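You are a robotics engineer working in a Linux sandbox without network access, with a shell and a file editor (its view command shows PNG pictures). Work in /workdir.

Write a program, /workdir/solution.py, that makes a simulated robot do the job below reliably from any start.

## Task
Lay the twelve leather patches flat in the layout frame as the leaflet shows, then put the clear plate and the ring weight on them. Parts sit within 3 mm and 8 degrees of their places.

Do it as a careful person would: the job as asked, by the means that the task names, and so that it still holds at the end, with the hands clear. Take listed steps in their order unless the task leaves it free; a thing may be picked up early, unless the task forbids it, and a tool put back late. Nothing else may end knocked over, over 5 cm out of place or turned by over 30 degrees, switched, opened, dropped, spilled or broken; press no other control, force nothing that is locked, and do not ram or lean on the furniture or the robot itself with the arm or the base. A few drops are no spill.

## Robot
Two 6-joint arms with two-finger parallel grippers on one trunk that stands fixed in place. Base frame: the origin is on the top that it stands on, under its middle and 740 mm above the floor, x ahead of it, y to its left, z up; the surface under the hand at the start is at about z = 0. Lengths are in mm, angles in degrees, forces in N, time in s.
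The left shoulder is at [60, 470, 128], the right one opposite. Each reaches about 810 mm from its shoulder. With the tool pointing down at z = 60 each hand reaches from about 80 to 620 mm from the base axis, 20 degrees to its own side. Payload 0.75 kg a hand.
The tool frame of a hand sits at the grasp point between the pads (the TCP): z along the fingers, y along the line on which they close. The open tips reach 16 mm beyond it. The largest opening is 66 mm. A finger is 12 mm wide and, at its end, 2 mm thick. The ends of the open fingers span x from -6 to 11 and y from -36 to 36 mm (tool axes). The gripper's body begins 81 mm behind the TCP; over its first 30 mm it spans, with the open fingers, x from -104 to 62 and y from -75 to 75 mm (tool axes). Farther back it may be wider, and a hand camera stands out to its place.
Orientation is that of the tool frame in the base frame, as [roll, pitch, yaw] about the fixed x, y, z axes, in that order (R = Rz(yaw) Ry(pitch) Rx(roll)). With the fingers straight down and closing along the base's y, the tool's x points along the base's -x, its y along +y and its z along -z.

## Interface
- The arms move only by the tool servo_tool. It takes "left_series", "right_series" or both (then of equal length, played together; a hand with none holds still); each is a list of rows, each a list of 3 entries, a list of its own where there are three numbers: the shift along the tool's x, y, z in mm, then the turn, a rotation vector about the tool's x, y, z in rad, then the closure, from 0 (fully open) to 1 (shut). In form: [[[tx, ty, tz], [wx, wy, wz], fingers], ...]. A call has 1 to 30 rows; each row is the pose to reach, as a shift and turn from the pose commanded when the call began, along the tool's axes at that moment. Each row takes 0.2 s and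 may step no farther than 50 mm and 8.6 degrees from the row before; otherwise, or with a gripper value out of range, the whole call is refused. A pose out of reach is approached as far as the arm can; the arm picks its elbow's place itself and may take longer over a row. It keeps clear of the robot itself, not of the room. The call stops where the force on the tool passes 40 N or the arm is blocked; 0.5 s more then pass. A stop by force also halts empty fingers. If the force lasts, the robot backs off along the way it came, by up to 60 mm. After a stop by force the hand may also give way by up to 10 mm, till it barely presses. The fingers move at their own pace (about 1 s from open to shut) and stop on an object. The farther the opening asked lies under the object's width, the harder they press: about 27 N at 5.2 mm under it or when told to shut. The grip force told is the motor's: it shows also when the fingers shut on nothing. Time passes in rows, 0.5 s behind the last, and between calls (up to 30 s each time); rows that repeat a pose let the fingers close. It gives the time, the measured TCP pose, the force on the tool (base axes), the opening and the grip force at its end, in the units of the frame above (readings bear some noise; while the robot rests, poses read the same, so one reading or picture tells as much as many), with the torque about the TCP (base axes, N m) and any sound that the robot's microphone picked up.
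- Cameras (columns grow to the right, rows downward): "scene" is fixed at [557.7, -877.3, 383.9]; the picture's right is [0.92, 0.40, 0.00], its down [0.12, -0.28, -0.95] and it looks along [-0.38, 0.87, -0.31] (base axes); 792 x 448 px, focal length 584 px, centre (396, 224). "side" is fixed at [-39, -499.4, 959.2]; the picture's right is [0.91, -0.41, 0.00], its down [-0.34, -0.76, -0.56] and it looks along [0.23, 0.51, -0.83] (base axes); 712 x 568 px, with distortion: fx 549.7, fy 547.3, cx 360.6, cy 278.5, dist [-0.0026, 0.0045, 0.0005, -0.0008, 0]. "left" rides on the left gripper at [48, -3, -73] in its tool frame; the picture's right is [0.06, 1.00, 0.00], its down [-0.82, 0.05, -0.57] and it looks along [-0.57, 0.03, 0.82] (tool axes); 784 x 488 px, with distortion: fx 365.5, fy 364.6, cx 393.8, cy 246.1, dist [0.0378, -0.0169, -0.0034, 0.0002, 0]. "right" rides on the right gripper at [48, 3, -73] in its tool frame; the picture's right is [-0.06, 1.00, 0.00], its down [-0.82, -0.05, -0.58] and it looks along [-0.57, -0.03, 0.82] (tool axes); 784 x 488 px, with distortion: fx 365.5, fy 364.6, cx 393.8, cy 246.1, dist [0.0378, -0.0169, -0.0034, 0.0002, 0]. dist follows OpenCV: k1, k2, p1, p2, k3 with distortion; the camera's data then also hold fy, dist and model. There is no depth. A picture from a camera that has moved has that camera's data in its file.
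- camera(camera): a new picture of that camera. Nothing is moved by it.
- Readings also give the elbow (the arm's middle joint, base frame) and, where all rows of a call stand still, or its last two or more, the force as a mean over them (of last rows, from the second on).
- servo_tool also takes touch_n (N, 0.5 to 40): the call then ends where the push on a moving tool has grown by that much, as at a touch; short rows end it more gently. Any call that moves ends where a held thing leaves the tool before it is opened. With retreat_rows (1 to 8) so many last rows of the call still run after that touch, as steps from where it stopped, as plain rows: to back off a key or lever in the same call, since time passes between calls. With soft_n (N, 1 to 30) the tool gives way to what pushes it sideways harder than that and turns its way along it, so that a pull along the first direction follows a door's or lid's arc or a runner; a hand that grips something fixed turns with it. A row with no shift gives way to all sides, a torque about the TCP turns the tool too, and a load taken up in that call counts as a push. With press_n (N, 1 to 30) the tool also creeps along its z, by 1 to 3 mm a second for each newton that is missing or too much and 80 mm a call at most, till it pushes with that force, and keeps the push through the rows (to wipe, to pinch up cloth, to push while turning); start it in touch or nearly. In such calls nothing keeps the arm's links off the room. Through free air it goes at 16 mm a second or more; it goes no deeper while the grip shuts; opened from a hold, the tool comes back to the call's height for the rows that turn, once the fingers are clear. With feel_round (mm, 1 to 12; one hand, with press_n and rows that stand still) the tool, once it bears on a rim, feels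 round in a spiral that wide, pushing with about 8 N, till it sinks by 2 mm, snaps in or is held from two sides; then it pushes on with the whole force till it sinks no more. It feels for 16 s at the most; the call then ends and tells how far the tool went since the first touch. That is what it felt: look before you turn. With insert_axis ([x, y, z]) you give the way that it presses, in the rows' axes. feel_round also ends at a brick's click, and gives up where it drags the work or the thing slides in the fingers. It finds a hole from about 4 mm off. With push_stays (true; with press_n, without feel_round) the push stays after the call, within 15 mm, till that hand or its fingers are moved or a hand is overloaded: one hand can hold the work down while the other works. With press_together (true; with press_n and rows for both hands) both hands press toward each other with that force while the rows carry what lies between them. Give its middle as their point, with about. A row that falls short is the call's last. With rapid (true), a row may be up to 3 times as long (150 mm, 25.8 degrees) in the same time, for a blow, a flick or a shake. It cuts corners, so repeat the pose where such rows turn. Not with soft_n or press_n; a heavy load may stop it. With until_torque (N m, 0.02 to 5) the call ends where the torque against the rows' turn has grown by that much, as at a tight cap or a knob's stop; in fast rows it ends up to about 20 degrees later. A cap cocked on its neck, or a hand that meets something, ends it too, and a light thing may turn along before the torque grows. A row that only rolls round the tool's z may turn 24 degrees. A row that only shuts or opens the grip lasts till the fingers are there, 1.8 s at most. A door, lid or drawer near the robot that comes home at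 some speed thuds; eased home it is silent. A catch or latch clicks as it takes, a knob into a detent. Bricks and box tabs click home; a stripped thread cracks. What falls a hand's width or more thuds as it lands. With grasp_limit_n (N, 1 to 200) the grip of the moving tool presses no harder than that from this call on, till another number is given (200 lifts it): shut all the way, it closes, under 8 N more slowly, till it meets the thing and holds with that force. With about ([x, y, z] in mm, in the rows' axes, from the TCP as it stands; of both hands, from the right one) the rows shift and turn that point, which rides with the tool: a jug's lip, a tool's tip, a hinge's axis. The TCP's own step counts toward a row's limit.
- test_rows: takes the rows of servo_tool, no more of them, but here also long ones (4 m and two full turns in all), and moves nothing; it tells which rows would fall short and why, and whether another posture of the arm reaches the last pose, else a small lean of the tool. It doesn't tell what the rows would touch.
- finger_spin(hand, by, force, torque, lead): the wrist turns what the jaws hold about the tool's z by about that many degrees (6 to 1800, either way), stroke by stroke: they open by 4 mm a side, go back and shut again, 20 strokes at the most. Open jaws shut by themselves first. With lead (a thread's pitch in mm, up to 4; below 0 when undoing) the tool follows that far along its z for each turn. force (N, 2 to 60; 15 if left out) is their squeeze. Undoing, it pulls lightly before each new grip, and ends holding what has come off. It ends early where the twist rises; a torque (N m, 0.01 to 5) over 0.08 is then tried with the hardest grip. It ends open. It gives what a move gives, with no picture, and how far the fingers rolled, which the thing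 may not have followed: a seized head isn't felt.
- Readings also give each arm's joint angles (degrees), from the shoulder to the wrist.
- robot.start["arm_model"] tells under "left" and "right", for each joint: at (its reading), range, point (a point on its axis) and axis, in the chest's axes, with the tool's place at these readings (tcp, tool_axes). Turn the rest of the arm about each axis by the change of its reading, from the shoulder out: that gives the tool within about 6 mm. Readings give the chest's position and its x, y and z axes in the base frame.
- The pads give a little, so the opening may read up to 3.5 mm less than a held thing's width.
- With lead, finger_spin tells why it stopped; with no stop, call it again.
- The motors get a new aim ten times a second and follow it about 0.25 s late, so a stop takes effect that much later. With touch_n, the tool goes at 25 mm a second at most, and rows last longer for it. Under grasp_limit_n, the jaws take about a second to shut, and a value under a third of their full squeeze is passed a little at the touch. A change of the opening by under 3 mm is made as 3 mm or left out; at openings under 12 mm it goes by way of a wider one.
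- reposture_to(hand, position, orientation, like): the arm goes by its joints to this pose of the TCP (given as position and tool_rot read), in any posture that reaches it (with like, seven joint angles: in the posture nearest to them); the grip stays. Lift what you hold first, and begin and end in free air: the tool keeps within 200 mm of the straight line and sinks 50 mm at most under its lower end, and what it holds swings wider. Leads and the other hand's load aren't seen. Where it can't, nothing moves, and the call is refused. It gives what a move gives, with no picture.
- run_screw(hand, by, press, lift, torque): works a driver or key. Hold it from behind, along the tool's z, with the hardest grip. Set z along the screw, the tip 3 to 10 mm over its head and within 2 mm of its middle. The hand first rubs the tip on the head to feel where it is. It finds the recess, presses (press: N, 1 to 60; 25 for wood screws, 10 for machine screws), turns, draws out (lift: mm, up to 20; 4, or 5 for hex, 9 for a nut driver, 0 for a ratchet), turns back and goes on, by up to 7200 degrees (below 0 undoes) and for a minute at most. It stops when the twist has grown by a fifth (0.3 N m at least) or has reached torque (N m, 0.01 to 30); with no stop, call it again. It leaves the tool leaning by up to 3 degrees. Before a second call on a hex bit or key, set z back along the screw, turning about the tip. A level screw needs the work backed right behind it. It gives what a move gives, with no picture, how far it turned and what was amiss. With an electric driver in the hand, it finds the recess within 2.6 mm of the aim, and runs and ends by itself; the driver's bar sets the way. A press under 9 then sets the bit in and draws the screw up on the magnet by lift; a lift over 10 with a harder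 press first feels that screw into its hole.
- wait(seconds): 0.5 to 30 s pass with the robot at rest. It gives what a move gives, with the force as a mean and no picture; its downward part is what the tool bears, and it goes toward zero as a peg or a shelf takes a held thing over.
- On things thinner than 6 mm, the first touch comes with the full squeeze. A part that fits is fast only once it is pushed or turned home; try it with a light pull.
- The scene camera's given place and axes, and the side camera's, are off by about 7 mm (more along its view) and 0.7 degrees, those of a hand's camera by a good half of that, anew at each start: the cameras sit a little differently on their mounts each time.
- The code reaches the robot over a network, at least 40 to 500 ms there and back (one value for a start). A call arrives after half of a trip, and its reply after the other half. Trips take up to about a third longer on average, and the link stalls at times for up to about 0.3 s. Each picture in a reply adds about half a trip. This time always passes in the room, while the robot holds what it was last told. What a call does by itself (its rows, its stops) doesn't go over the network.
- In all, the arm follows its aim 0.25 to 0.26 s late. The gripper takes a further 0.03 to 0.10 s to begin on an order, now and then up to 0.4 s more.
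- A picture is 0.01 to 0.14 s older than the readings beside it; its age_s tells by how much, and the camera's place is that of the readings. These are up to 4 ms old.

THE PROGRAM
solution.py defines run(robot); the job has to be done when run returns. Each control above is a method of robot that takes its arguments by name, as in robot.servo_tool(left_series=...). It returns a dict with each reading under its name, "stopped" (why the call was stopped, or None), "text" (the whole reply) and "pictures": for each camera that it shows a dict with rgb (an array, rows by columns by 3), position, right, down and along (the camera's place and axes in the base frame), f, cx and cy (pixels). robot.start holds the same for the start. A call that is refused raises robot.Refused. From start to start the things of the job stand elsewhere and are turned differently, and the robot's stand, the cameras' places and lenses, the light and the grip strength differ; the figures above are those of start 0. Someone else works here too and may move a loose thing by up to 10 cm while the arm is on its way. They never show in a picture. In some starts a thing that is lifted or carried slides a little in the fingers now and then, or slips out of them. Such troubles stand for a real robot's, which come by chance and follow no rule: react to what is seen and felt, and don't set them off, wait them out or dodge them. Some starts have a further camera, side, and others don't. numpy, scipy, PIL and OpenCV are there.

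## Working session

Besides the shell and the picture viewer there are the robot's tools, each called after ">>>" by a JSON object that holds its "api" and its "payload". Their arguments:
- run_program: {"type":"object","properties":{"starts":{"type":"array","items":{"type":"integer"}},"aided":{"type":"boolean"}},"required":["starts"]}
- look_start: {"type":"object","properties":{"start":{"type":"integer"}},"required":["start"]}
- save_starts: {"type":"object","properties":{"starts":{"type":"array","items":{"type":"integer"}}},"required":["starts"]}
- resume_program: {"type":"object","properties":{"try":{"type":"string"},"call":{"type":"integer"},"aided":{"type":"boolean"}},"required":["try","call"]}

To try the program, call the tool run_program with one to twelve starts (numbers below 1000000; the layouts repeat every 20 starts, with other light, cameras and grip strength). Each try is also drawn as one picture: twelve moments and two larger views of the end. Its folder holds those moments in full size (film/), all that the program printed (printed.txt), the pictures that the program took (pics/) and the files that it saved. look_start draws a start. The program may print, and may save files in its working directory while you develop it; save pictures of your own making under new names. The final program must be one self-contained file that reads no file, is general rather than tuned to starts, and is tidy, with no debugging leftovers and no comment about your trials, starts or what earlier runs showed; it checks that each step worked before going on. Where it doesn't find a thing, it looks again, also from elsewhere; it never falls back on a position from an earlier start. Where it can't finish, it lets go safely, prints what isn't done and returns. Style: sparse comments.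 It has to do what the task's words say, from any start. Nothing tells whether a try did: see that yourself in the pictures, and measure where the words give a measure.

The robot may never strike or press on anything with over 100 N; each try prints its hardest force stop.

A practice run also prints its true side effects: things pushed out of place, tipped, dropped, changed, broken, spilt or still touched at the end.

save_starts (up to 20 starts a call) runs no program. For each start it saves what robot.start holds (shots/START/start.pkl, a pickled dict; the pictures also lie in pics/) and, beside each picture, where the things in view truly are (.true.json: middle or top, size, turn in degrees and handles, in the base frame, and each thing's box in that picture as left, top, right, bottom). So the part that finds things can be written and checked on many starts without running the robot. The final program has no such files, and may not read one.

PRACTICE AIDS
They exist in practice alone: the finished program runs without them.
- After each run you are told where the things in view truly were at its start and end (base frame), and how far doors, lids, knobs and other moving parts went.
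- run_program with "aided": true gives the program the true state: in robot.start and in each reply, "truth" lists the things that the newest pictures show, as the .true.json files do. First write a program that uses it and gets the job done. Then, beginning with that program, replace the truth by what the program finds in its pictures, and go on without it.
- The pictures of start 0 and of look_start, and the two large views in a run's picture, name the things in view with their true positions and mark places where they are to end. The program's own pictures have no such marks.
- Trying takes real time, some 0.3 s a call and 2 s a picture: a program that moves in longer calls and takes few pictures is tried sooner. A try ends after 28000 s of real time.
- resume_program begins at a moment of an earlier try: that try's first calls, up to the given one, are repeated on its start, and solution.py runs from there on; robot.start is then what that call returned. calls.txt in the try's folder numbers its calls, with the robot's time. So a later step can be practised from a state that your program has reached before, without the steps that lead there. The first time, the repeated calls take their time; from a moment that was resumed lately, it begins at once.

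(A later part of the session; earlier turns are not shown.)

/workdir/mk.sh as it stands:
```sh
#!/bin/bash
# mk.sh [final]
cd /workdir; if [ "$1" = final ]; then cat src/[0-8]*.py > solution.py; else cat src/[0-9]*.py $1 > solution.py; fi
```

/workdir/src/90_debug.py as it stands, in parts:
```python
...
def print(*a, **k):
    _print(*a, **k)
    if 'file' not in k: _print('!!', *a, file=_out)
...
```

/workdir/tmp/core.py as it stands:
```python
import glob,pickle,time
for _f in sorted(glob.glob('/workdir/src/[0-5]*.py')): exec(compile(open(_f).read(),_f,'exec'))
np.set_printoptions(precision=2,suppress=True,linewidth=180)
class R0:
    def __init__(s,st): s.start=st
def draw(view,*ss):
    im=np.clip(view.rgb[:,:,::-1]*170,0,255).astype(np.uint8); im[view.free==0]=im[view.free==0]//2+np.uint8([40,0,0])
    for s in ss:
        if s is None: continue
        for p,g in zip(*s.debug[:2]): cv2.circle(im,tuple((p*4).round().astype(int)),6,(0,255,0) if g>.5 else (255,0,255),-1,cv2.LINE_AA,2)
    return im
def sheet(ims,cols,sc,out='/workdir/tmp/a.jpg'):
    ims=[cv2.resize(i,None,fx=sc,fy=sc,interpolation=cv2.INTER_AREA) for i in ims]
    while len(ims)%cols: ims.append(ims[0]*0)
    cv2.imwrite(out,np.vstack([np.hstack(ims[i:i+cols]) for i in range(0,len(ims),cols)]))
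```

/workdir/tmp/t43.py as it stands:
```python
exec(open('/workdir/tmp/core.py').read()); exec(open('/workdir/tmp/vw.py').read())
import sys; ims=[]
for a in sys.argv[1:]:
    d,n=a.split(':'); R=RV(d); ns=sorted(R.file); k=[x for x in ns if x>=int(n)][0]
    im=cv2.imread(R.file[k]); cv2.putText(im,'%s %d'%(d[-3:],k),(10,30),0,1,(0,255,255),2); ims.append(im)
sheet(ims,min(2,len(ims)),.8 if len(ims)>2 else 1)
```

>>> {"api": "run_program", "payload": {"starts": [146,148,149,150,151,152,153,156], "aided": true}}

```text
start 146: the program ran to its end; ended at 1593 s after 1006 calls; force stops 0; side effects: none; picture: runs/045_start146/film.png
truly, at the start (base frame, mm): layout frame middle [240.0, 54.0, 19.0], turned -95.0 degrees; leather patch middle [188.0, -255.0, 19.0], turned -77.0 degrees; leather patch middle [201.0, 261.0, 19.0], turned -103.0 degrees; leather patch middle [259.0, -251.0, 19.0], turned -80.0 degrees; leather patch middle [281.0, 348.0, 19.0], turned -97.0 degrees; leather patch middle [252.0, -163.0, 19.0], turned -71.0 degrees; leather patch middle [203.0, 436.0, 19.0], turned -100.0 degrees; leather patch middle [270.0, -334.0, 19.0], turned -81.0 degrees; leather patch middle [278.0, 264.0, 19.0], turned -80.0 degrees; leather patch middle [278.0, 435.0, 19.0], turned -105.0 degrees; leather patch middle [181.0, -170.0, 19.0], turned -78.0 degrees; leather patch middle [192.0, -341.0, 19.0], turned -89.0 degrees; leather patch middle [200.0, 352.0, 19.0], turned -81.0 degrees; pressing plate middle [403.0, 346.0, 51.0], turned -91.0 degrees; ring weight middle [342.0, -158.0, 25.0], turned -21.0 degrees; patch board middle [321.0, 348.0, 11.0], turned -91.0 degrees
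truly, at the end (base frame, mm): layout frame middle [240.0, 54.0, 19.0], turned -95.0 degrees; leather patch middle [203.0, 133.0, 18.0], turned -96.0 degrees; leather patch middle [245.0, 131.0, 18.0], turned -95.0 degrees; leather patch middle [289.0, 130.0, 18.0], turned -96.0 degrees; leather patch middle [202.0, 83.0, 18.0], turned -94.0 degrees; leather patch middle [247.0, 80.0, 18.0], turned -95.0 degrees; leather patch middle [295.0, 76.0, 20.0], turned -86.0 degrees; leather patch middle [190.0, 30.0, 18.0], turned -95.0 degrees; leather patch middle [232.0, 28.0, 18.0], turned -96.0 degrees; leather patch middle [277.0, 22.0, 18.0], turned -95.0 degrees; leather patch middle [192.0, -23.0, 18.0], turned -95.0 degrees; leather patch middle [236.0, -24.0, 18.0], turned -96.0 degrees; leather patch middle [224.0, 192.0, 15.0], turned -100.0 degrees; pressing plate middle [403.0, 346.0, 51.0], turned -91.0 degrees; ring weight middle [342.0, -158.0, 25.0], turned -21.0 degrees; patch board middle [321.0, 348.0, 11.0], turned -91.0 degrees
STAGED early drop bla 1 [ 211. -101.   58.] call 57
again (call 59): the held thing left the tool
STAGED frame off by [ 18. -73.   0.] with grey patch of column 1 call 112
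again (call 114): the layout frame is not where it was
STAGED early drop bla 2 [ 252. -162.   53.] call 218
again (call 220): the held thing left the tool
STAGED early drop gre 2 [216. 302.  58.] call 264
again (call 273): the grey patch of column 2 lies elsewhere than it seemed
again (call 313): the left hand met something on its way down
again (call 321): the left hand met something on its way down
STAGED early drop red 3 [239.  97.  55.] call 408
STAGED early drop bla 3 [270. 351.  54.] call 449
STAGED early drop bla 4 [ 190. -127.   55.] call 492
again (call 500): the black patch of column 4 lies elsewhere than it seemed
again (call 511): left arm: stopped in row 5 (left hand): the held thing left the tool; the commanded pose is now the measured one
again (call 588): the red patch of column 4 lies elsewhere than it seemed
STAGED early drop red 4 [222. 185.  59.] call 600
again (call 617): the grip on the red patch of column 4 is 0 mm wide
again (call 637): the grip on the red patch of column 4 is 0 mm wide
again (call 806): the grip on the red patch of column 4 is 1 mm wide
stopped: the red patch of column 4 could not be laid
not done: red patch of column 4, clear plate, ring weight
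cpu 110 s, nudges 6

start 148: the program ran to its end; ended at 697 s after 552 calls; force stops 0; side effects: none; picture: runs/045_start148/film.png
truly, at the start (base frame, mm): layout frame middle [291.0, 62.0, 19.0], turned -95.0 degrees; leather patch middle [233.0, -232.0, 19.0], turned -87.0 degrees; leather patch middle [247.0, 263.0, 19.0], turned -102.0 degrees; leather patch middle [303.0, -239.0, 19.0], turned -90.0 degrees; leather patch middle [325.0, 351.0, 19.0], turned -96.0 degrees; leather patch middle [311.0, -152.0, 19.0], turned -81.0 degrees; leather patch middle [245.0, 438.0, 19.0], turned -99.0 degrees; leather patch middle [300.0, -324.0, 19.0], turned -91.0 degrees; leather patch middle [324.0, 267.0, 19.0], turned -79.0 degrees; leather patch middle [320.0, 438.0, 19.0], turned -104.0 degrees; leather patch middle [240.0, -147.0, 19.0], turned -88.0 degrees; leather patch middle [222.0, -317.0, 19.0], turned -99.0 degrees; leather patch middle [244.0, 353.0, 19.0], turned -80.0 degrees; pressing plate middle [447.0, 352.0, 51.0], turned -90.0 degrees; ring weight middle [374.0, -364.0, 25.0], turned -139.0 degrees; patch board middle [347.0, -243.0, 9.0], turned -95.0 degrees
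truly, at the end (base frame, mm): layout frame middle [291.0, 62.0, 19.0], turned -95.0 degrees; leather patch middle [254.0, 141.0, 18.0], turned -96.0 degrees; leather patch middle [297.0, 140.0, 18.0], turned -96.0 degrees; leather patch middle [341.0, 139.0, 18.0], turned -94.0 degrees; leather patch middle [253.0, 94.0, 19.0], turned 166.0 degrees; leather patch middle [298.0, 86.0, 18.0], turned -95.0 degrees; leather patch middle [340.0, 84.0, 18.0], turned -96.0 degrees; leather patch middle [243.0, 39.0, 18.0], turned -96.0 degrees; leather patch middle [284.0, 36.0, 18.0], turned -95.0 degrees; leather patch middle [326.0, 31.0, 18.0], turned -95.0 degrees; leather patch middle [242.0, -14.0, 18.0], turned -94.0 degrees; leather patch middle [286.0, -17.0, 18.0], turned -94.0 degrees; leather patch middle [329.0, -20.0, 18.0], turned -94.0 degrees; pressing plate middle [292.0, 61.0, 51.0], turned -95.0 degrees; ring weight middle [293.0, 62.0, 42.0], turned -98.0 degrees; patch board middle [364.0, 352.0, 11.0], turned -90.0 degrees
STAGED early drop red 2 [314. 350.  94.] call 169
again (call 171): the held thing left the tool
again (call 178): the red patch of column 2 was mistaken
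again (call 192): the red patch of column 2 is not seen in the hand
STAGED early drop bro 3 [ 290. -298.   54.] call 308
again (call 310): the held thing left the tool
again (call 317): the brown patch of column 3 lies elsewhere than it seemed
STAGED early drop red 3 [312. 256.  55.] call 353
STAGED early drop cle e [392. 268.  53.] call 472
STAGED frame off by [38. 42.  0.] with clear plate call 487
again (call 489): the layout frame is not where it was
STAGED early drop rin t [ 357. -334.   50.] call 517
done
cpu 63 s, nudges 0

start 149: the program ran to its end; ended at 976 s after 786 calls; force stops 1, the hardest at 44 N; side effects: none; picture: runs/045_start149/film.png
truly, at the start (base frame, mm): layout frame middle [336.0, 72.0, 19.0], turned -90.0 degrees; leather patch middle [234.0, -233.0, 19.0], turned -83.0 degrees; leather patch middle [247.0, 263.0, 19.0], turned -102.0 degrees; leather patch middle [304.0, -236.0, 19.0], turned -86.0 degrees; leather patch middle [325.0, 351.0, 19.0], turned -96.0 degrees; leather patch middle [307.0, -148.0, 19.0], turned -77.0 degrees; leather patch middle [245.0, 438.0, 19.0], turned -99.0 degrees; leather patch middle [307.0, -320.0, 19.0], turned -87.0 degrees; leather patch middle [324.0, 267.0, 19.0], turned -79.0 degrees; leather patch middle [320.0, 438.0, 19.0], turned -104.0 degrees; leather patch middle [235.0, -148.0, 19.0], turned -84.0 degrees; leather patch middle [228.0, -319.0, 19.0], turned -95.0 degrees; leather patch middle [244.0, 353.0, 19.0], turned -80.0 degrees; pressing plate middle [447.0, 352.0, 51.0], turned -90.0 degrees; ring weight middle [446.0, -184.0, 25.0], turned 6.0 degrees; patch board middle [365.0, 352.0, 11.0], turned -90.0 degrees
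truly, at the end (base frame, mm): layout frame middle [336.0, 69.0, 19.0], turned -90.0 degrees; leather patch middle [293.0, 146.0, 18.0], turned -90.0 degrees; leather patch middle [334.0, 147.0, 18.0], turned -90.0 degrees; leather patch middle [379.0, 149.0, 18.0], turned -90.0 degrees; leather patch middle [296.0, 95.0, 18.0], turned -89.0 degrees; leather patch middle [340.0, 95.0, 18.0], turned -89.0 degrees; leather patch middle [383.0, 95.0, 18.0], turned -90.0 degrees; leather patch middle [291.0, 42.0, 18.0], turned -91.0 degrees; leather patch middle [331.0, 41.0, 18.0], turned -90.0 degrees; leather patch middle [374.0, 42.0, 18.0], turned -90.0 degrees; leather patch middle [294.0, -12.0, 18.0], turned -90.0 degrees; leather patch middle [338.0, -10.0, 18.0], turned -90.0 degrees; leather patch middle [381.0, -9.0, 18.0], turned -91.0 degrees; pressing plate middle [336.0, 68.0, 51.0], turned -90.0 degrees; ring weight middle [336.0, 68.0, 42.0], turned 28.0 degrees; patch board middle [365.0, 352.0, 11.0], turned -90.0 degrees
STAGED drop black patch of column 1 at [328. 167.  56.] call 71
again (call 73): the held thing left the tool
STAGED early drop gre 1 [267. 230.  57.] call 109
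again (call 111): the held thing left the tool
again (call 122): left arm: stopped in row 1 (left hand): the force on the tool passed its limit at 44 N (the readings are from after the stop); the commanded pose is n
STAGED early drop bla 2 [314. -98.  55.] call 220
STAGED drop black patch of column 2 at [387. 162.  55.] call 258
STAGED early drop bro 3 [ 313. -181.   54.] call 310
again (call 327): the right arm cannot reach [291.  45.  43.]
STAGED early drop red 3 [330. 150.  57.] call 370
again (call 384): the grip on the red patch of column 3 is 0 mm wide
STAGED drop black patch of column 4 at [343. -55.  56.] call 450
STAGED early drop gre 4 [ 241. -272.   57.] call 496
STAGED early drop cle e [433. 307.  53.] call 580
STAGED drop clear plate at [336.  78.  54.] call 597
again (call 622): the clear plate caught on its way down
again (call 633): the clear plate caught on its way down
again (call 676): the left hand met something on its way down
again (call 680): the clear plate is not seen in the hand
STAGED early drop rin t [ 435. -168.   47.] call 730
again (call 739): the ring weight lies elsewhere than it seemed
STAGED frame off by [-70.  35.   0.] with ring weight call 747
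again (call 750): the layout frame is not where it was
done
cpu 93 s, nudges 2

start 150: the program ran to its end; ended at 872 s after 522 calls; force stops 5, the hardest at 48 N; side effects: none; picture: runs/045_start150/film.png
truly, at the start (base frame, mm): layout frame middle [339.0, 32.0, 19.0], turned -91.0 degrees; leather patch middle [245.0, -255.0, 19.0], turned -83.0 degrees; leather patch middle [252.0, 273.0, 19.0], turned -101.0 degrees; leather patch middle [316.0, -258.0, 19.0], turned -86.0 degrees; leather patch middle [329.0, 363.0, 19.0], turned -95.0 degrees; leather patch middle [318.0, -170.0, 19.0], turned -77.0 degrees; leather patch middle [247.0, 448.0, 19.0], turned -98.0 degrees; leather patch middle [319.0, -342.0, 19.0], turned -87.0 degrees; leather patch middle [329.0, 279.0, 19.0], turned -78.0 degrees; leather patch middle [323.0, 449.0, 19.0], turned -103.0 degrees; leather patch middle [247.0, -170.0, 19.0], turned -84.0 degrees; leather patch middle [240.0, -341.0, 19.0], turned -95.0 degrees; leather patch middle [248.0, 364.0, 19.0], turned -79.0 degrees; pressing plate middle [451.0, 365.0, 51.0], turned -89.0 degrees; ring weight middle [499.0, -233.0, 25.0], turned -5.0 degrees; patch board middle [361.0, -258.0, 9.0], turned -91.0 degrees
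truly, at the end (base frame, mm): layout frame middle [339.0, 32.0, 19.0], turned -91.0 degrees; leather patch middle [296.0, 109.0, 18.0], turned -91.0 degrees; leather patch middle [339.0, 111.0, 18.0], turned -90.0 degrees; leather patch middle [275.0, -233.0, 11.0], turned -168.0 degrees; leather patch middle [329.0, 362.0, 19.0], turned -95.0 degrees; leather patch middle [318.0, -170.0, 19.0], turned -77.0 degrees; leather patch middle [248.0, 447.0, 19.0], turned -98.0 degrees; leather patch middle [319.0, -342.0, 19.0], turned -87.0 degrees; leather patch middle [330.0, 278.0, 19.0], turned -78.0 degrees; leather patch middle [323.0, 449.0, 19.0], turned -103.0 degrees; leather patch middle [247.0, -170.0, 19.0], turned -84.0 degrees; leather patch middle [240.0, -341.0, 19.0], turned -95.0 degrees; leather patch middle [248.0, 363.0, 19.0], turned -79.0 degrees; pressing plate middle [451.0, 365.0, 51.0], turned -89.0 degrees; ring weight middle [499.0, -233.0, 25.0], turned -5.0 degrees; patch board middle [361.0, -258.0, 9.0], turned -91.0 degrees
STAGED early drop gre 1 [285. 202.  55.] call 91
again (call 93): the held thing left the tool
again (call 105): left arm: stopped in row 1 (left hand): the force on the tool passed its limit at 45 N (the readings are from after the stop); the commanded pose is n
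again (call 115): left arm: stopped in row 1 (left hand): the force on the tool passed its limit at 42 N (the readings are from after the stop); the commanded pose is n
again (call 122): left arm: stopped in row 1 (left hand): the force on the tool passed its limit at 42 N (the readings are from after the stop); the commanded pose is n
again (call 133): left arm: stopped in row 1 (left hand): the force on the tool passed its limit at 44 N (the readings are from after the stop); the commanded pose is n
again (call 142): left arm: stopped in row 1 (left hand): the force on the tool passed its limit at 48 N (the readings are from after the stop); the commanded pose is n
STAGED early drop bro 1 [ 320. -254.   59.] call 176
again (call 178): the held thing left the tool
again (call 221): the brown patch of column 1 was mistaken
again (call 224): the brown patch of column 1 is not where it was
again (call 265): the brown patch of column 1 was mistaken
again (call 268): the brown patch of column 1 is not where it was
stopped: the brown patch of column 1 is not to be found
not done: brown patch of column 1, red patch of column 2, black patch of column 2, grey patch of column 2, brown patch of column 3, red patch of column 3, black patch of column 3, black patch of column 4, grey patch of column 4, red patch of column 4, clear plate, ring weight
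cpu 332 s, nudges 0

start 151: the program ran to its end; ended at 1868 s after 1044 calls; force stops 0; side effects: none; picture: runs/045_start151/film.png
truly, at the start (base frame, mm): layout frame middle [318.0, 66.0, 19.0], turned -94.0 degrees; leather patch middle [233.0, -244.0, 19.0], turned -83.0 degrees; leather patch middle [247.0, 263.0, 19.0], turned -102.0 degrees; leather patch middle [304.0, -246.0, 19.0], turned -86.0 degrees; leather patch middle [325.0, 351.0, 19.0], turned -96.0 degrees; leather patch middle [304.0, -158.0, 19.0], turned -77.0 degrees; leather patch middle [245.0, 438.0, 19.0], turned -99.0 degrees; leather patch middle [307.0, -330.0, 19.0], turned -87.0 degrees; leather patch middle [324.0, 267.0, 19.0], turned -79.0 degrees; leather patch middle [320.0, 438.0, 19.0], turned -104.0 degrees; leather patch middle [233.0, -159.0, 19.0], turned -84.0 degrees; leather patch middle [229.0, -330.0, 19.0], turned -95.0 degrees; leather patch middle [244.0, 353.0, 19.0], turned -80.0 degrees; pressing plate middle [447.0, 352.0, 51.0], turned -90.0 degrees; ring weight middle [438.0, -321.0, 25.0], turned -98.0 degrees; patch board middle [348.0, -246.0, 9.0], turned -91.0 degrees
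truly, at the end (base frame, mm): layout frame middle [318.0, 66.0, 19.0], turned -94.0 degrees; leather patch middle [281.0, 146.0, 18.0], turned -94.0 degrees; leather patch middle [322.0, 145.0, 18.0], turned -95.0 degrees; leather patch middle [367.0, 143.0, 18.0], turned -95.0 degrees; leather patch middle [280.0, 96.0, 18.0], turned -94.0 degrees; leather patch middle [325.0, 91.0, 18.0], turned -95.0 degrees; leather patch middle [368.0, 89.0, 18.0], turned -93.0 degrees; leather patch middle [270.0, 43.0, 18.0], turned -96.0 degrees; leather patch middle [310.0, 40.0, 18.0], turned -94.0 degrees; leather patch middle [284.0, 422.0, 11.0], turned -60.0 degrees; leather patch middle [230.0, -162.0, 19.0], turned -91.0 degrees; leather patch middle [229.0, -330.0, 19.0], turned -94.0 degrees; leather patch middle [243.0, 353.0, 19.0], turned -79.0 degrees; pressing plate middle [447.0, 352.0, 51.0], turned -90.0 degrees; ring weight middle [438.0, -321.0, 25.0], turned -98.0 degrees; patch board middle [365.0, 352.0, 11.0], turned -90.0 degrees
STAGED early drop bla 1 [ 269. -117.   57.] call 50
again (call 52): the held thing left the tool
STAGED early drop bla 2 [ 308. -139.   56.] call 175
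again (call 177): the held thing left the tool
STAGED drop black patch of column 2 at [255.  95.  58.] call 193
STAGED early drop bla 3 [323. 361.  57.] call 315
again (call 336): the black patch of column 3 is not where it was
again (call 364): the black patch of column 3 is not where it was
again (call 478): the grip on the black patch of column 3 is 0 mm wide
again (call 491): the black patch of column 3 lies elsewhere than it seemed
again (call 511): the grip on the black patch of column 3 is 0 mm wide
again (call 524): the black patch of column 3 was mistaken
again (call 575): the black patch of column 3 lies elsewhere than it seemed
again (call 619): the left hand met something on its way down
again (call 635): the left hand met something on its way down
again (call 881): the black patch of column 3 was mistaken
stopped: the black patch of column 3 could not be laid
not done: black patch of column 3, black patch of column 4, grey patch of column 4, red patch of column 4, clear plate, ring weight
cpu 364 s, nudges 0

start 152: the program ran to its end; ended at 872 s after 689 calls; force stops 0; side effects: none; picture: runs/045_start152/film.png
truly, at the start (base frame, mm): layout frame middle [297.0, 17.0, 19.0], turned -95.0 degrees; leather patch middle [243.0, -293.0, 19.0], turned -90.0 degrees; leather patch middle [247.0, 213.0, 19.0], turned -102.0 degrees; leather patch middle [313.0, -304.0, 19.0], turned -93.0 degrees; leather patch middle [325.0, 301.0, 19.0], turned -96.0 degrees; leather patch middle [325.0, -217.0, 19.0], turned -84.0 degrees; leather patch middle [245.0, 388.0, 19.0], turned -99.0 degrees; leather patch middle [306.0, -388.0, 19.0], turned -94.0 degrees; leather patch middle [324.0, 217.0, 19.0], turned -79.0 degrees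; leather patch middle [320.0, 388.0, 19.0], turned -104.0 degrees; leather patch middle [254.0, -209.0, 19.0], turned -91.0 degrees; leather patch middle [228.0, -378.0, 19.0], turned -102.0 degrees; leather patch middle [244.0, 303.0, 19.0], turned -80.0 degrees; pressing plate middle [447.0, 302.0, 51.0], turned -90.0 degrees; ring weight middle [485.0, -193.0, 25.0], turned 142.0 degrees; patch board middle [357.0, -309.0, 9.0], turned -98.0 degrees
truly, at the end (base frame, mm): layout frame middle [297.0, 14.0, 19.0], turned -95.0 degrees; leather patch middle [260.0, 94.0, 18.0], turned -96.0 degrees; leather patch middle [304.0, 93.0, 18.0], turned -95.0 degrees; leather patch middle [346.0, 91.0, 18.0], turned -95.0 degrees; leather patch middle [258.0, 44.0, 18.0], turned -94.0 degrees; leather patch middle [304.0, 39.0, 18.0], turned -95.0 degrees; leather patch middle [346.0, 36.0, 18.0], turned -94.0 degrees; leather patch middle [248.0, -8.0, 18.0], turned -95.0 degrees; leather patch middle [289.0, -13.0, 18.0], turned -95.0 degrees; leather patch middle [332.0, -16.0, 18.0], turned -96.0 degrees; leather patch middle [247.0, -64.0, 18.0], turned -95.0 degrees; leather patch middle [291.0, -66.0, 18.0], turned -95.0 degrees; leather patch middle [335.0, -66.0, 18.0], turned -94.0 degrees; pressing plate middle [296.0, 14.0, 51.0], turned -95.0 degrees; ring weight middle [296.0, 15.0, 42.0], turned 169.0 degrees; patch board middle [357.0, -309.0, 9.0], turned -98.0 degrees
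STAGED early drop bla 1 [ 242. -284.   56.] call 50
again (call 52): the held thing left the tool
STAGED early drop gre 1 [253. 187.  58.] call 119
again (call 121): the held thing left the tool
STAGED early drop gre 2 [260. 285.  56.] call 266
again (call 275): the grey patch of column 2 lies elsewhere than it seemed
again (call 277): the grey patch of column 2 lies elsewhere than it seemed
STAGED early drop bro 3 [ 303. -384.   57.] call 309
STAGED early drop red 3 [313. 173.  55.] call 355
STAGED drop red patch of column 3 at [296.   9.  54.] call 372
STAGED early drop gre 4 [ 232. -355.   60.] call 466
STAGED drop grey patch of column 4 at [284. -64.  52.] call 483
again (call 495): the right hand met something on its way down
again (call 516): the red patch of column 4 is not where it was
STAGED early drop cle e [429. 274.  50.] call 585
STAGED early drop rin t [ 473. -188.   50.] call 634
STAGED drop ring weight at [263.  -7.  89.] call 652
done
cpu 81 s, nudges 4

start 153: the program ran to its end; ended at 811 s after 662 calls; force stops 0; side effects: none; picture: runs/045_start153/film.png
truly, at the start (base frame, mm): layout frame middle [336.0, 59.0, 19.0], turned -98.0 degrees; leather patch middle [235.0, -243.0, 19.0], turned -82.0 degrees; leather patch middle [256.0, 274.0, 19.0], turned -101.0 degrees; leather patch middle [306.0, -244.0, 19.0], turned -85.0 degrees; leather patch middle [333.0, 364.0, 19.0], turned -95.0 degrees; leather patch middle [307.0, -156.0, 19.0], turned -76.0 degrees; leather patch middle [251.0, 449.0, 19.0], turned -98.0 degrees; leather patch middle [311.0, -328.0, 19.0], turned -86.0 degrees; leather patch middle [334.0, 280.0, 19.0], turned -78.0 degrees; leather patch middle [326.0, 451.0, 19.0], turned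 -103.0 degrees; leather patch middle [235.0, -157.0, 19.0], turned -83.0 degrees; leather patch middle [232.0, -328.0, 19.0], turned -94.0 degrees; leather patch middle [252.0, 364.0, 19.0], turned -79.0 degrees; pressing plate middle [455.0, 367.0, 51.0], turned -89.0 degrees; ring weight middle [398.0, -273.0, 25.0], turned 84.0 degrees; patch board middle [351.0, -244.0, 9.0], turned -90.0 degrees
truly, at the end (base frame, mm): layout frame middle [336.0, 59.0, 19.0], turned -98.0 degrees; leather patch middle [303.0, 139.0, 18.0], turned -98.0 degrees; leather patch middle [346.0, 136.0, 18.0], turned -97.0 degrees; leather patch middle [390.0, 132.0, 18.0], turned -98.0 degrees; leather patch middle [300.0, 90.0, 18.0], turned -97.0 degrees; leather patch middle [343.0, 83.0, 18.0], turned -98.0 degrees; leather patch middle [386.0, 77.0, 18.0], turned -98.0 degrees; leather patch middle [286.0, 39.0, 18.0], turned -99.0 degrees; leather patch middle [326.0, 33.0, 18.0], turned -99.0 degrees; leather patch middle [369.0, 26.0, 18.0], turned -100.0 degrees; leather patch middle [282.0, -15.0, 18.0], turned -96.0 degrees; leather patch middle [326.0, -19.0, 18.0], turned -97.0 degrees; leather patch middle [368.0, -25.0, 18.0], turned -98.0 degrees; pressing plate middle [335.0, 59.0, 51.0], turned -98.0 degrees; ring weight middle [335.0, 61.0, 42.0], turned 119.0 degrees; patch board middle [373.0, 366.0, 11.0], turned -89.0 degrees
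again (call 66): the black patch of column 1 is not where it was
again (call 105): left arm: stopped in row 6 (left hand): the held thing left the tool; the commanded pose is now the measured one
again (call 111): the grey patch of column 1 lies elsewhere than it seemed
STAGED drop grey patch of column 1 at [319. 151.  58.] call 122
again (call 124): the held thing left the tool
STAGED early drop bro 1 [ 312. -215.   58.] call 157
again (call 159): the held thing left the tool
STAGED early drop gre 2 [261. 426.  58.] call 279
STAGED early drop red 3 [334. 142.  59.] call 366
STAGED early drop bla 4 [ 246. -130.   57.] call 430
again (call 439): the black patch of column 4 lies elsewhere than it seemed
STAGED early drop cle e [433. 319.  51.] call 566
STAGED ring weight off by [-94.  -6.   0.] call 610
again (call 614): the ring weight is not where it was
STAGED early drop rin t [ 381. -195.   46.] call 629
done
cpu 81 s, nudges 2

start 156: the program ran to its end; ended at 913 s after 700 calls; force stops 0; side effects: pw plate is still touched; picture: runs/045_start156/film.png
truly, at the start (base frame, mm): layout frame middle [285.0, 42.0, 19.0], turned -93.0 degrees; leather patch middle [200.0, -237.0, 19.0], turned -82.0 degrees; leather patch middle [193.0, 282.0, 19.0], turned -106.0 degrees; leather patch middle [271.0, -238.0, 19.0], turned -85.0 degrees; leather patch middle [276.0, 365.0, 19.0], turned -100.0 degrees; leather patch middle [271.0, -151.0, 19.0], turned -76.0 degrees; leather patch middle [202.0, 456.0, 19.0], turned -103.0 degrees; leather patch middle [275.0, -323.0, 19.0], turned -86.0 degrees; leather patch middle [270.0, 281.0, 19.0], turned -83.0 degrees; leather patch middle [277.0, 452.0, 19.0], turned -108.0 degrees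; leather patch middle [199.0, -152.0, 19.0], turned -83.0 degrees; leather patch middle [197.0, -323.0, 19.0], turned -94.0 degrees; leather patch middle [196.0, 372.0, 19.0], turned -84.0 degrees; pressing plate middle [398.0, 358.0, 51.0], turned -94.0 degrees; ring weight middle [441.0, -260.0, 25.0], turned -41.0 degrees; patch board middle [315.0, -238.0, 9.0], turned -90.0 degrees
truly, at the end (base frame, mm): layout frame middle [284.0, 32.0, 19.0], turned -93.0 degrees; leather patch middle [245.0, 111.0, 18.0], turned -95.0 degrees; leather patch middle [287.0, 113.0, 18.0], turned -93.0 degrees; leather patch middle [331.0, 110.0, 18.0], turned -95.0 degrees; leather patch middle [245.0, 61.0, 18.0], turned -93.0 degrees; leather patch middle [290.0, 58.0, 18.0], turned -93.0 degrees; leather patch middle [333.0, 56.0, 18.0], turned -92.0 degrees; leather patch middle [237.0, 8.0, 18.0], turned -94.0 degrees; leather patch middle [277.0, 6.0, 18.0], turned -93.0 degrees; leather patch middle [322.0, 4.0, 18.0], turned -93.0 degrees; leather patch middle [237.0, -45.0, 18.0], turned -92.0 degrees; leather patch middle [282.0, -45.0, 18.0], turned -93.0 degrees; leather patch middle [325.0, -47.0, 18.0], turned -93.0 degrees; pressing plate middle [397.0, 358.0, 51.0], turned -79.0 degrees; ring weight middle [441.0, -260.0, 25.0], turned -41.0 degrees; patch board middle [317.0, 362.0, 11.0], turned -94.0 degrees
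STAGED early drop gre 1 [198. 254.  54.] call 109
again (call 111): the held thing left the tool
again (call 122): the grip on the grey patch of column 1 is 0 mm wide
again (call 134): the grip on the grey patch of column 1 is 0 mm wide
again (call 151): left arm: stopped in row 6 (left hand): the held thing left the tool; the commanded pose is now the measured one
again (call 169): left arm: stopped in row 5 (left hand): the held thing left the tool; the commanded pose is now the measured one
again (call 176): the grey patch of column 1 lies elsewhere than it seemed
again (call 186): left arm: stopped in row 5 (left hand): the held thing left the tool; the commanded pose is now the measured one
STAGED early drop bro 1 [ 267. -195.   55.] call 224
again (call 226): the held thing left the tool
again (call 233): the brown patch of column 1 lies elsewhere than it seemed
STAGED early drop gre 2 [212. 393.  61.] call 358
again (call 366): the grey patch of column 2 lies elsewhere than it seemed
STAGED early drop bro 3 [ 268. -289.   56.] call 402
STAGED early drop red 3 [263. 263.  54.] call 438
again (call 447): the red patch of column 3 lies elsewhere than it seemed
STAGED early drop bla 3 [275. 372.  58.] call 495
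STAGED early drop red 4 [222. 245.  58.] call 575
STAGED clear plate off by [-27.  16.   0.] call 606
again (call 608): the clear plate is not where it was
STAGED early drop cle e [342. 222.  52.] call 621
again (call 626): the clear plate is not seen in the hand
again (call 636): the clear plate is not seen in the hand
stopped: the clear plate is not seen in the hand
not done: clear plate, ring weight
cpu 96 s, nudges 0
```

```bash
cd /workdir && ./mk.sh final
cat > tmp/tr.py <<'EOF'
# tr.py run call x y [key] : truth of things near x,y at call
import pickle,sys,glob,numpy as np
L=pickle.load(open(glob.glob('/workdir/runs/'+sys.argv[1]+'*')[0]+'/log.pkl','rb')); c=np.array(sys.argv[3:5],float)
for i in range(int(sys.argv[2]),len(L)):
    tr=L[i][2].get('truth')
    if not tr: continue
    tr=tr.get('things',tr) if isinstance(tr,dict) else tr
    t=[t for t in tr if np.linalg.norm(np.array(t['centre'][:2])-c)<45 and (sys.argv[5] if len(sys.argv)>5 else 'leather') in t['name']]
    if t: print(sys.argv[1],i,[(x['centre'],'tilt',x['tilt'],x['foot_top_z']) for x in t]); break
EOF
python tmp/tr.py 045_start146 606 224 192; python tmp/tr.py 045_start148 175 320 350; python tmp/tr.py 045_start149 115 267 230; python tmp/tr.py 045_start150 98 285 202; python tmp/tr.py 045_start150 200 275 -233; python tmp/tr.py 045_start151 322 323 361;python tmp/tr.py 045_start151 900 284 422; python tmp/tr.py 045_start156 115 198 254; python tmp/tr.py 045_start149 376 330 150
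python tmp/t43.py 045_start146:610 045_start148:176 045_start149:117 045_start150:100 045_start151:334 045_start156:626
```

```text
045_start146 606 [([224.0, 192.0, 15.0], 'tilt', 31, [-2.0, 31.0])]
045_start148 175 [([350.0, 333.0, 18.0], 'tilt', 158, [5.0, 32.0])]
045_start149 115 [([257.0, 221.0, 11.0], 'tilt', 0, [9.0, 14.0])]
045_start150 98 [([286.0, 196.0, 2.0], 'tilt', 0, [0.0, 5.0])]
045_start150 200 [([275.0, -233.0, 11.0], 'tilt', 180, [9.0, 14.0])]
045_start151 322 [([284.0, 365.0, 17.0], 'tilt', 163, [6.0, 29.0])]
045_start151 900 [([284.0, 422.0, 11.0], 'tilt', 180, [9.0, 14.0])]
045_start156 115 [([199.0, 236.0, 11.0], 'tilt', 0, [9.0, 14.0])]
045_start149 376 [([292.0, 145.0, 18.0], 'tilt', 0, [16.0, 21.0]), ([335.0, 147.0, 18.0], 'tilt', 0, [16.0, 21.0]), ([329.0, 151.0, 23.0], 'tilt', 0, [21.0, 25.0])]
```

View /workdir/tmp/a.jpg

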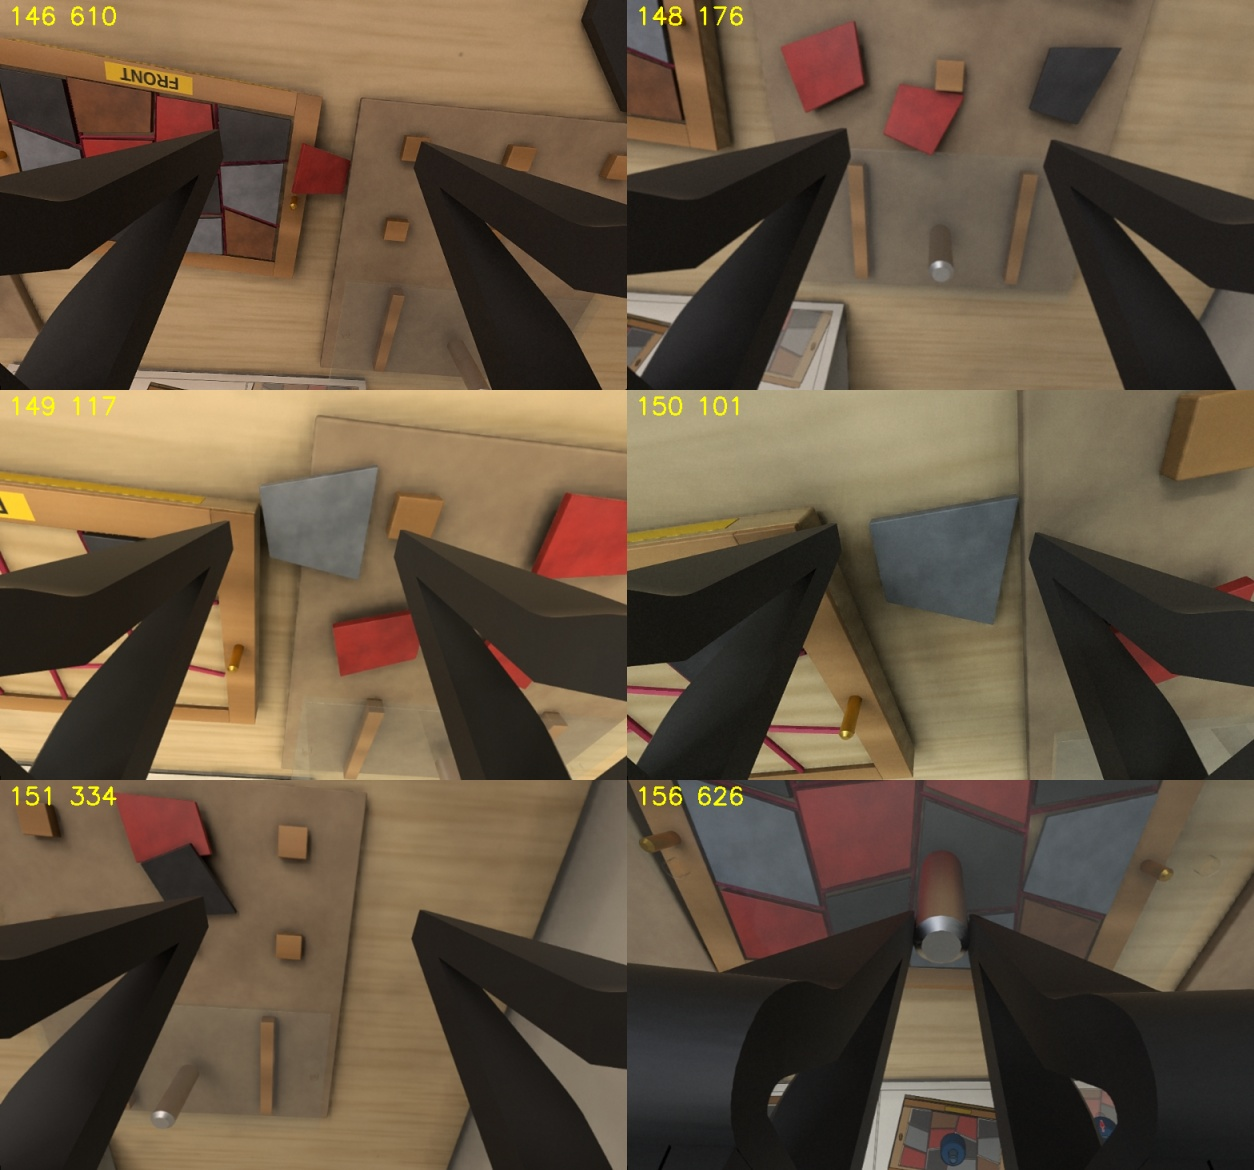

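```bash
cd /workdir && cat mk.sh && wc -l src/*.py solution.py && cat src/00_head.py src/05_hand.py | cut -c1-220
```

```text
#!/bin/bash
# mk.sh [final]
cd /workdir; if [ "$1" = final ]; then cat src/[0-8]*.py > solution.py; else cat src/[0-9]*.py $1 > solution.py; fi
    89 src/00_head.py
    34 src/05_hand.py
   267 src/10_things.py
   308 src/20_vision.py
   369 src/30_arm.py
   228 src/40_table.py
   353 src/50_job.py
   104 src/90_debug.py
  1648 solution.py
  3400 total
"""Lay twelve leather patches in the layout frame, then put on the clear plate and the ring weight.

Poses are 4x4 matrices in the base frame, lengths are in mm and angles in degrees. A "shift" is six
numbers: a move, and a turn about the thing's own origin. The hand cameras find every thing by its
edges, and each sighting also calibrates the arm that made it.
"""
from contextlib import suppress
from copy import copy
from itertools import product

import cv2
import numpy as np
from numpy.linalg import inv, norm
from scipy.spatial.transform import Rotation

RAD = np.pi / 180


class Trouble(Exception):
    """A step did not work."""


class Unseen(Trouble):
    """The fingers do not hold their load as they should."""


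class Missing(Trouble):
    """There is nothing left to try."""


def turn(vector):
    return cv2.Rodrigues(np.asarray(vector, float) * RAD)[0]


def turn_of(R):
    return Rotation.from_matrix(R).as_rotvec() / RAD


def pose(p=(0, 0, 0), R=np.eye(3)):
    T = np.eye(4)
    T[:3, :3], T[:3, 3] = R, p
    return T


def level(p, yaw):
    return pose(p, turn([0, 0, yaw]))


def yaw_of(T):
    return np.arctan2(T[1, 0], T[0, 0]) / RAD


def tilt_of(T):
    return np.arccos(np.clip(T[2, 2], -1, 1)) / RAD


def resting(T, tilt=3.):
    """T, levelled unless it is clearly tilted."""
    return level(T[:3, 3], yaw_of(T)) if tilt_of(T) < tilt else T


def carry(T, points):
    return np.asarray(points) @ T[:3, :3].T + T[:3, 3]


def shifted(T, shift):
    return pose(T[:3, 3] + shift[:3], turn(shift[3:]) @ T[:3, :3])


def shift_between(A, B):
    return np.r_[B[:3, 3] - A[:3, 3], turn_of(B[:3, :3] @ A[:3, :3].T)]


def raised(T, dz):
    return pose([0, 0, dz]) @ T


def unit(v):
    return v / norm(v, axis=-1, keepdims=True)


def spread(move, height, tilt, yaw):
    return np.diag(np.square([move, move, height, tilt, tilt, yaw], dtype=float))


def footprint(T, corners):
    return corners @ T[:2, :2].T + T[:2, 3]


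# ---------------------------------------------------------------- the hand

DOWN = np.diag([-1., 1., -1.])
TIPS = np.array([3.8, 0, 16.])
FULL_OPENING = 66.


def hand_pose(point, yaw=0., pitch=0., beyond=0.):
    """The tool pointing down with its fingertips at the point, or so far beyond it. Pitch leans the wrist back."""
    return pose(point, turn([0, 0, yaw]) @ turn([0, -pitch, 0]) @ DOWN) @ pose([0, 0, beyond] - TIPS)


def leaned(T, toward, angle):
    """The tool, turned about its fingertips so that the wrist goes toward a side."""
    return shifted(T @ pose(TIPS), np.r_[0, 0, 0, np.cross([0, 0, angle], toward)]) @ pose(-TIPS)


def finger_corners(opening):
    """Per finger, in the tool frame: up its outer edge, the tip's three corners, up its inner edge."""
    shape = np.array([[14.69, 14.91, -14], [8.81, 1.44, 16], [8.81, 0, 16], [-1.26, 0, 16], [-12.02, 2.95, -14]])
    return [(shape + [0, opening / 2, 0]) * [1, side, 1] for side in (1, -1)]


def tip_corners(T, opening):
    return carry(T, np.vstack([finger[1:4] for finger in finger_corners(opening)]))


class Grip:
    """A way to hold a thing: the tool's pose in the thing's frame, the width held and the play round it."""

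    def __init__(self, cost, tool, width, play):
        self.cost, self.tool, self.width, self.play = cost, tool, width, min(play, FULL_OPENING - width)
```

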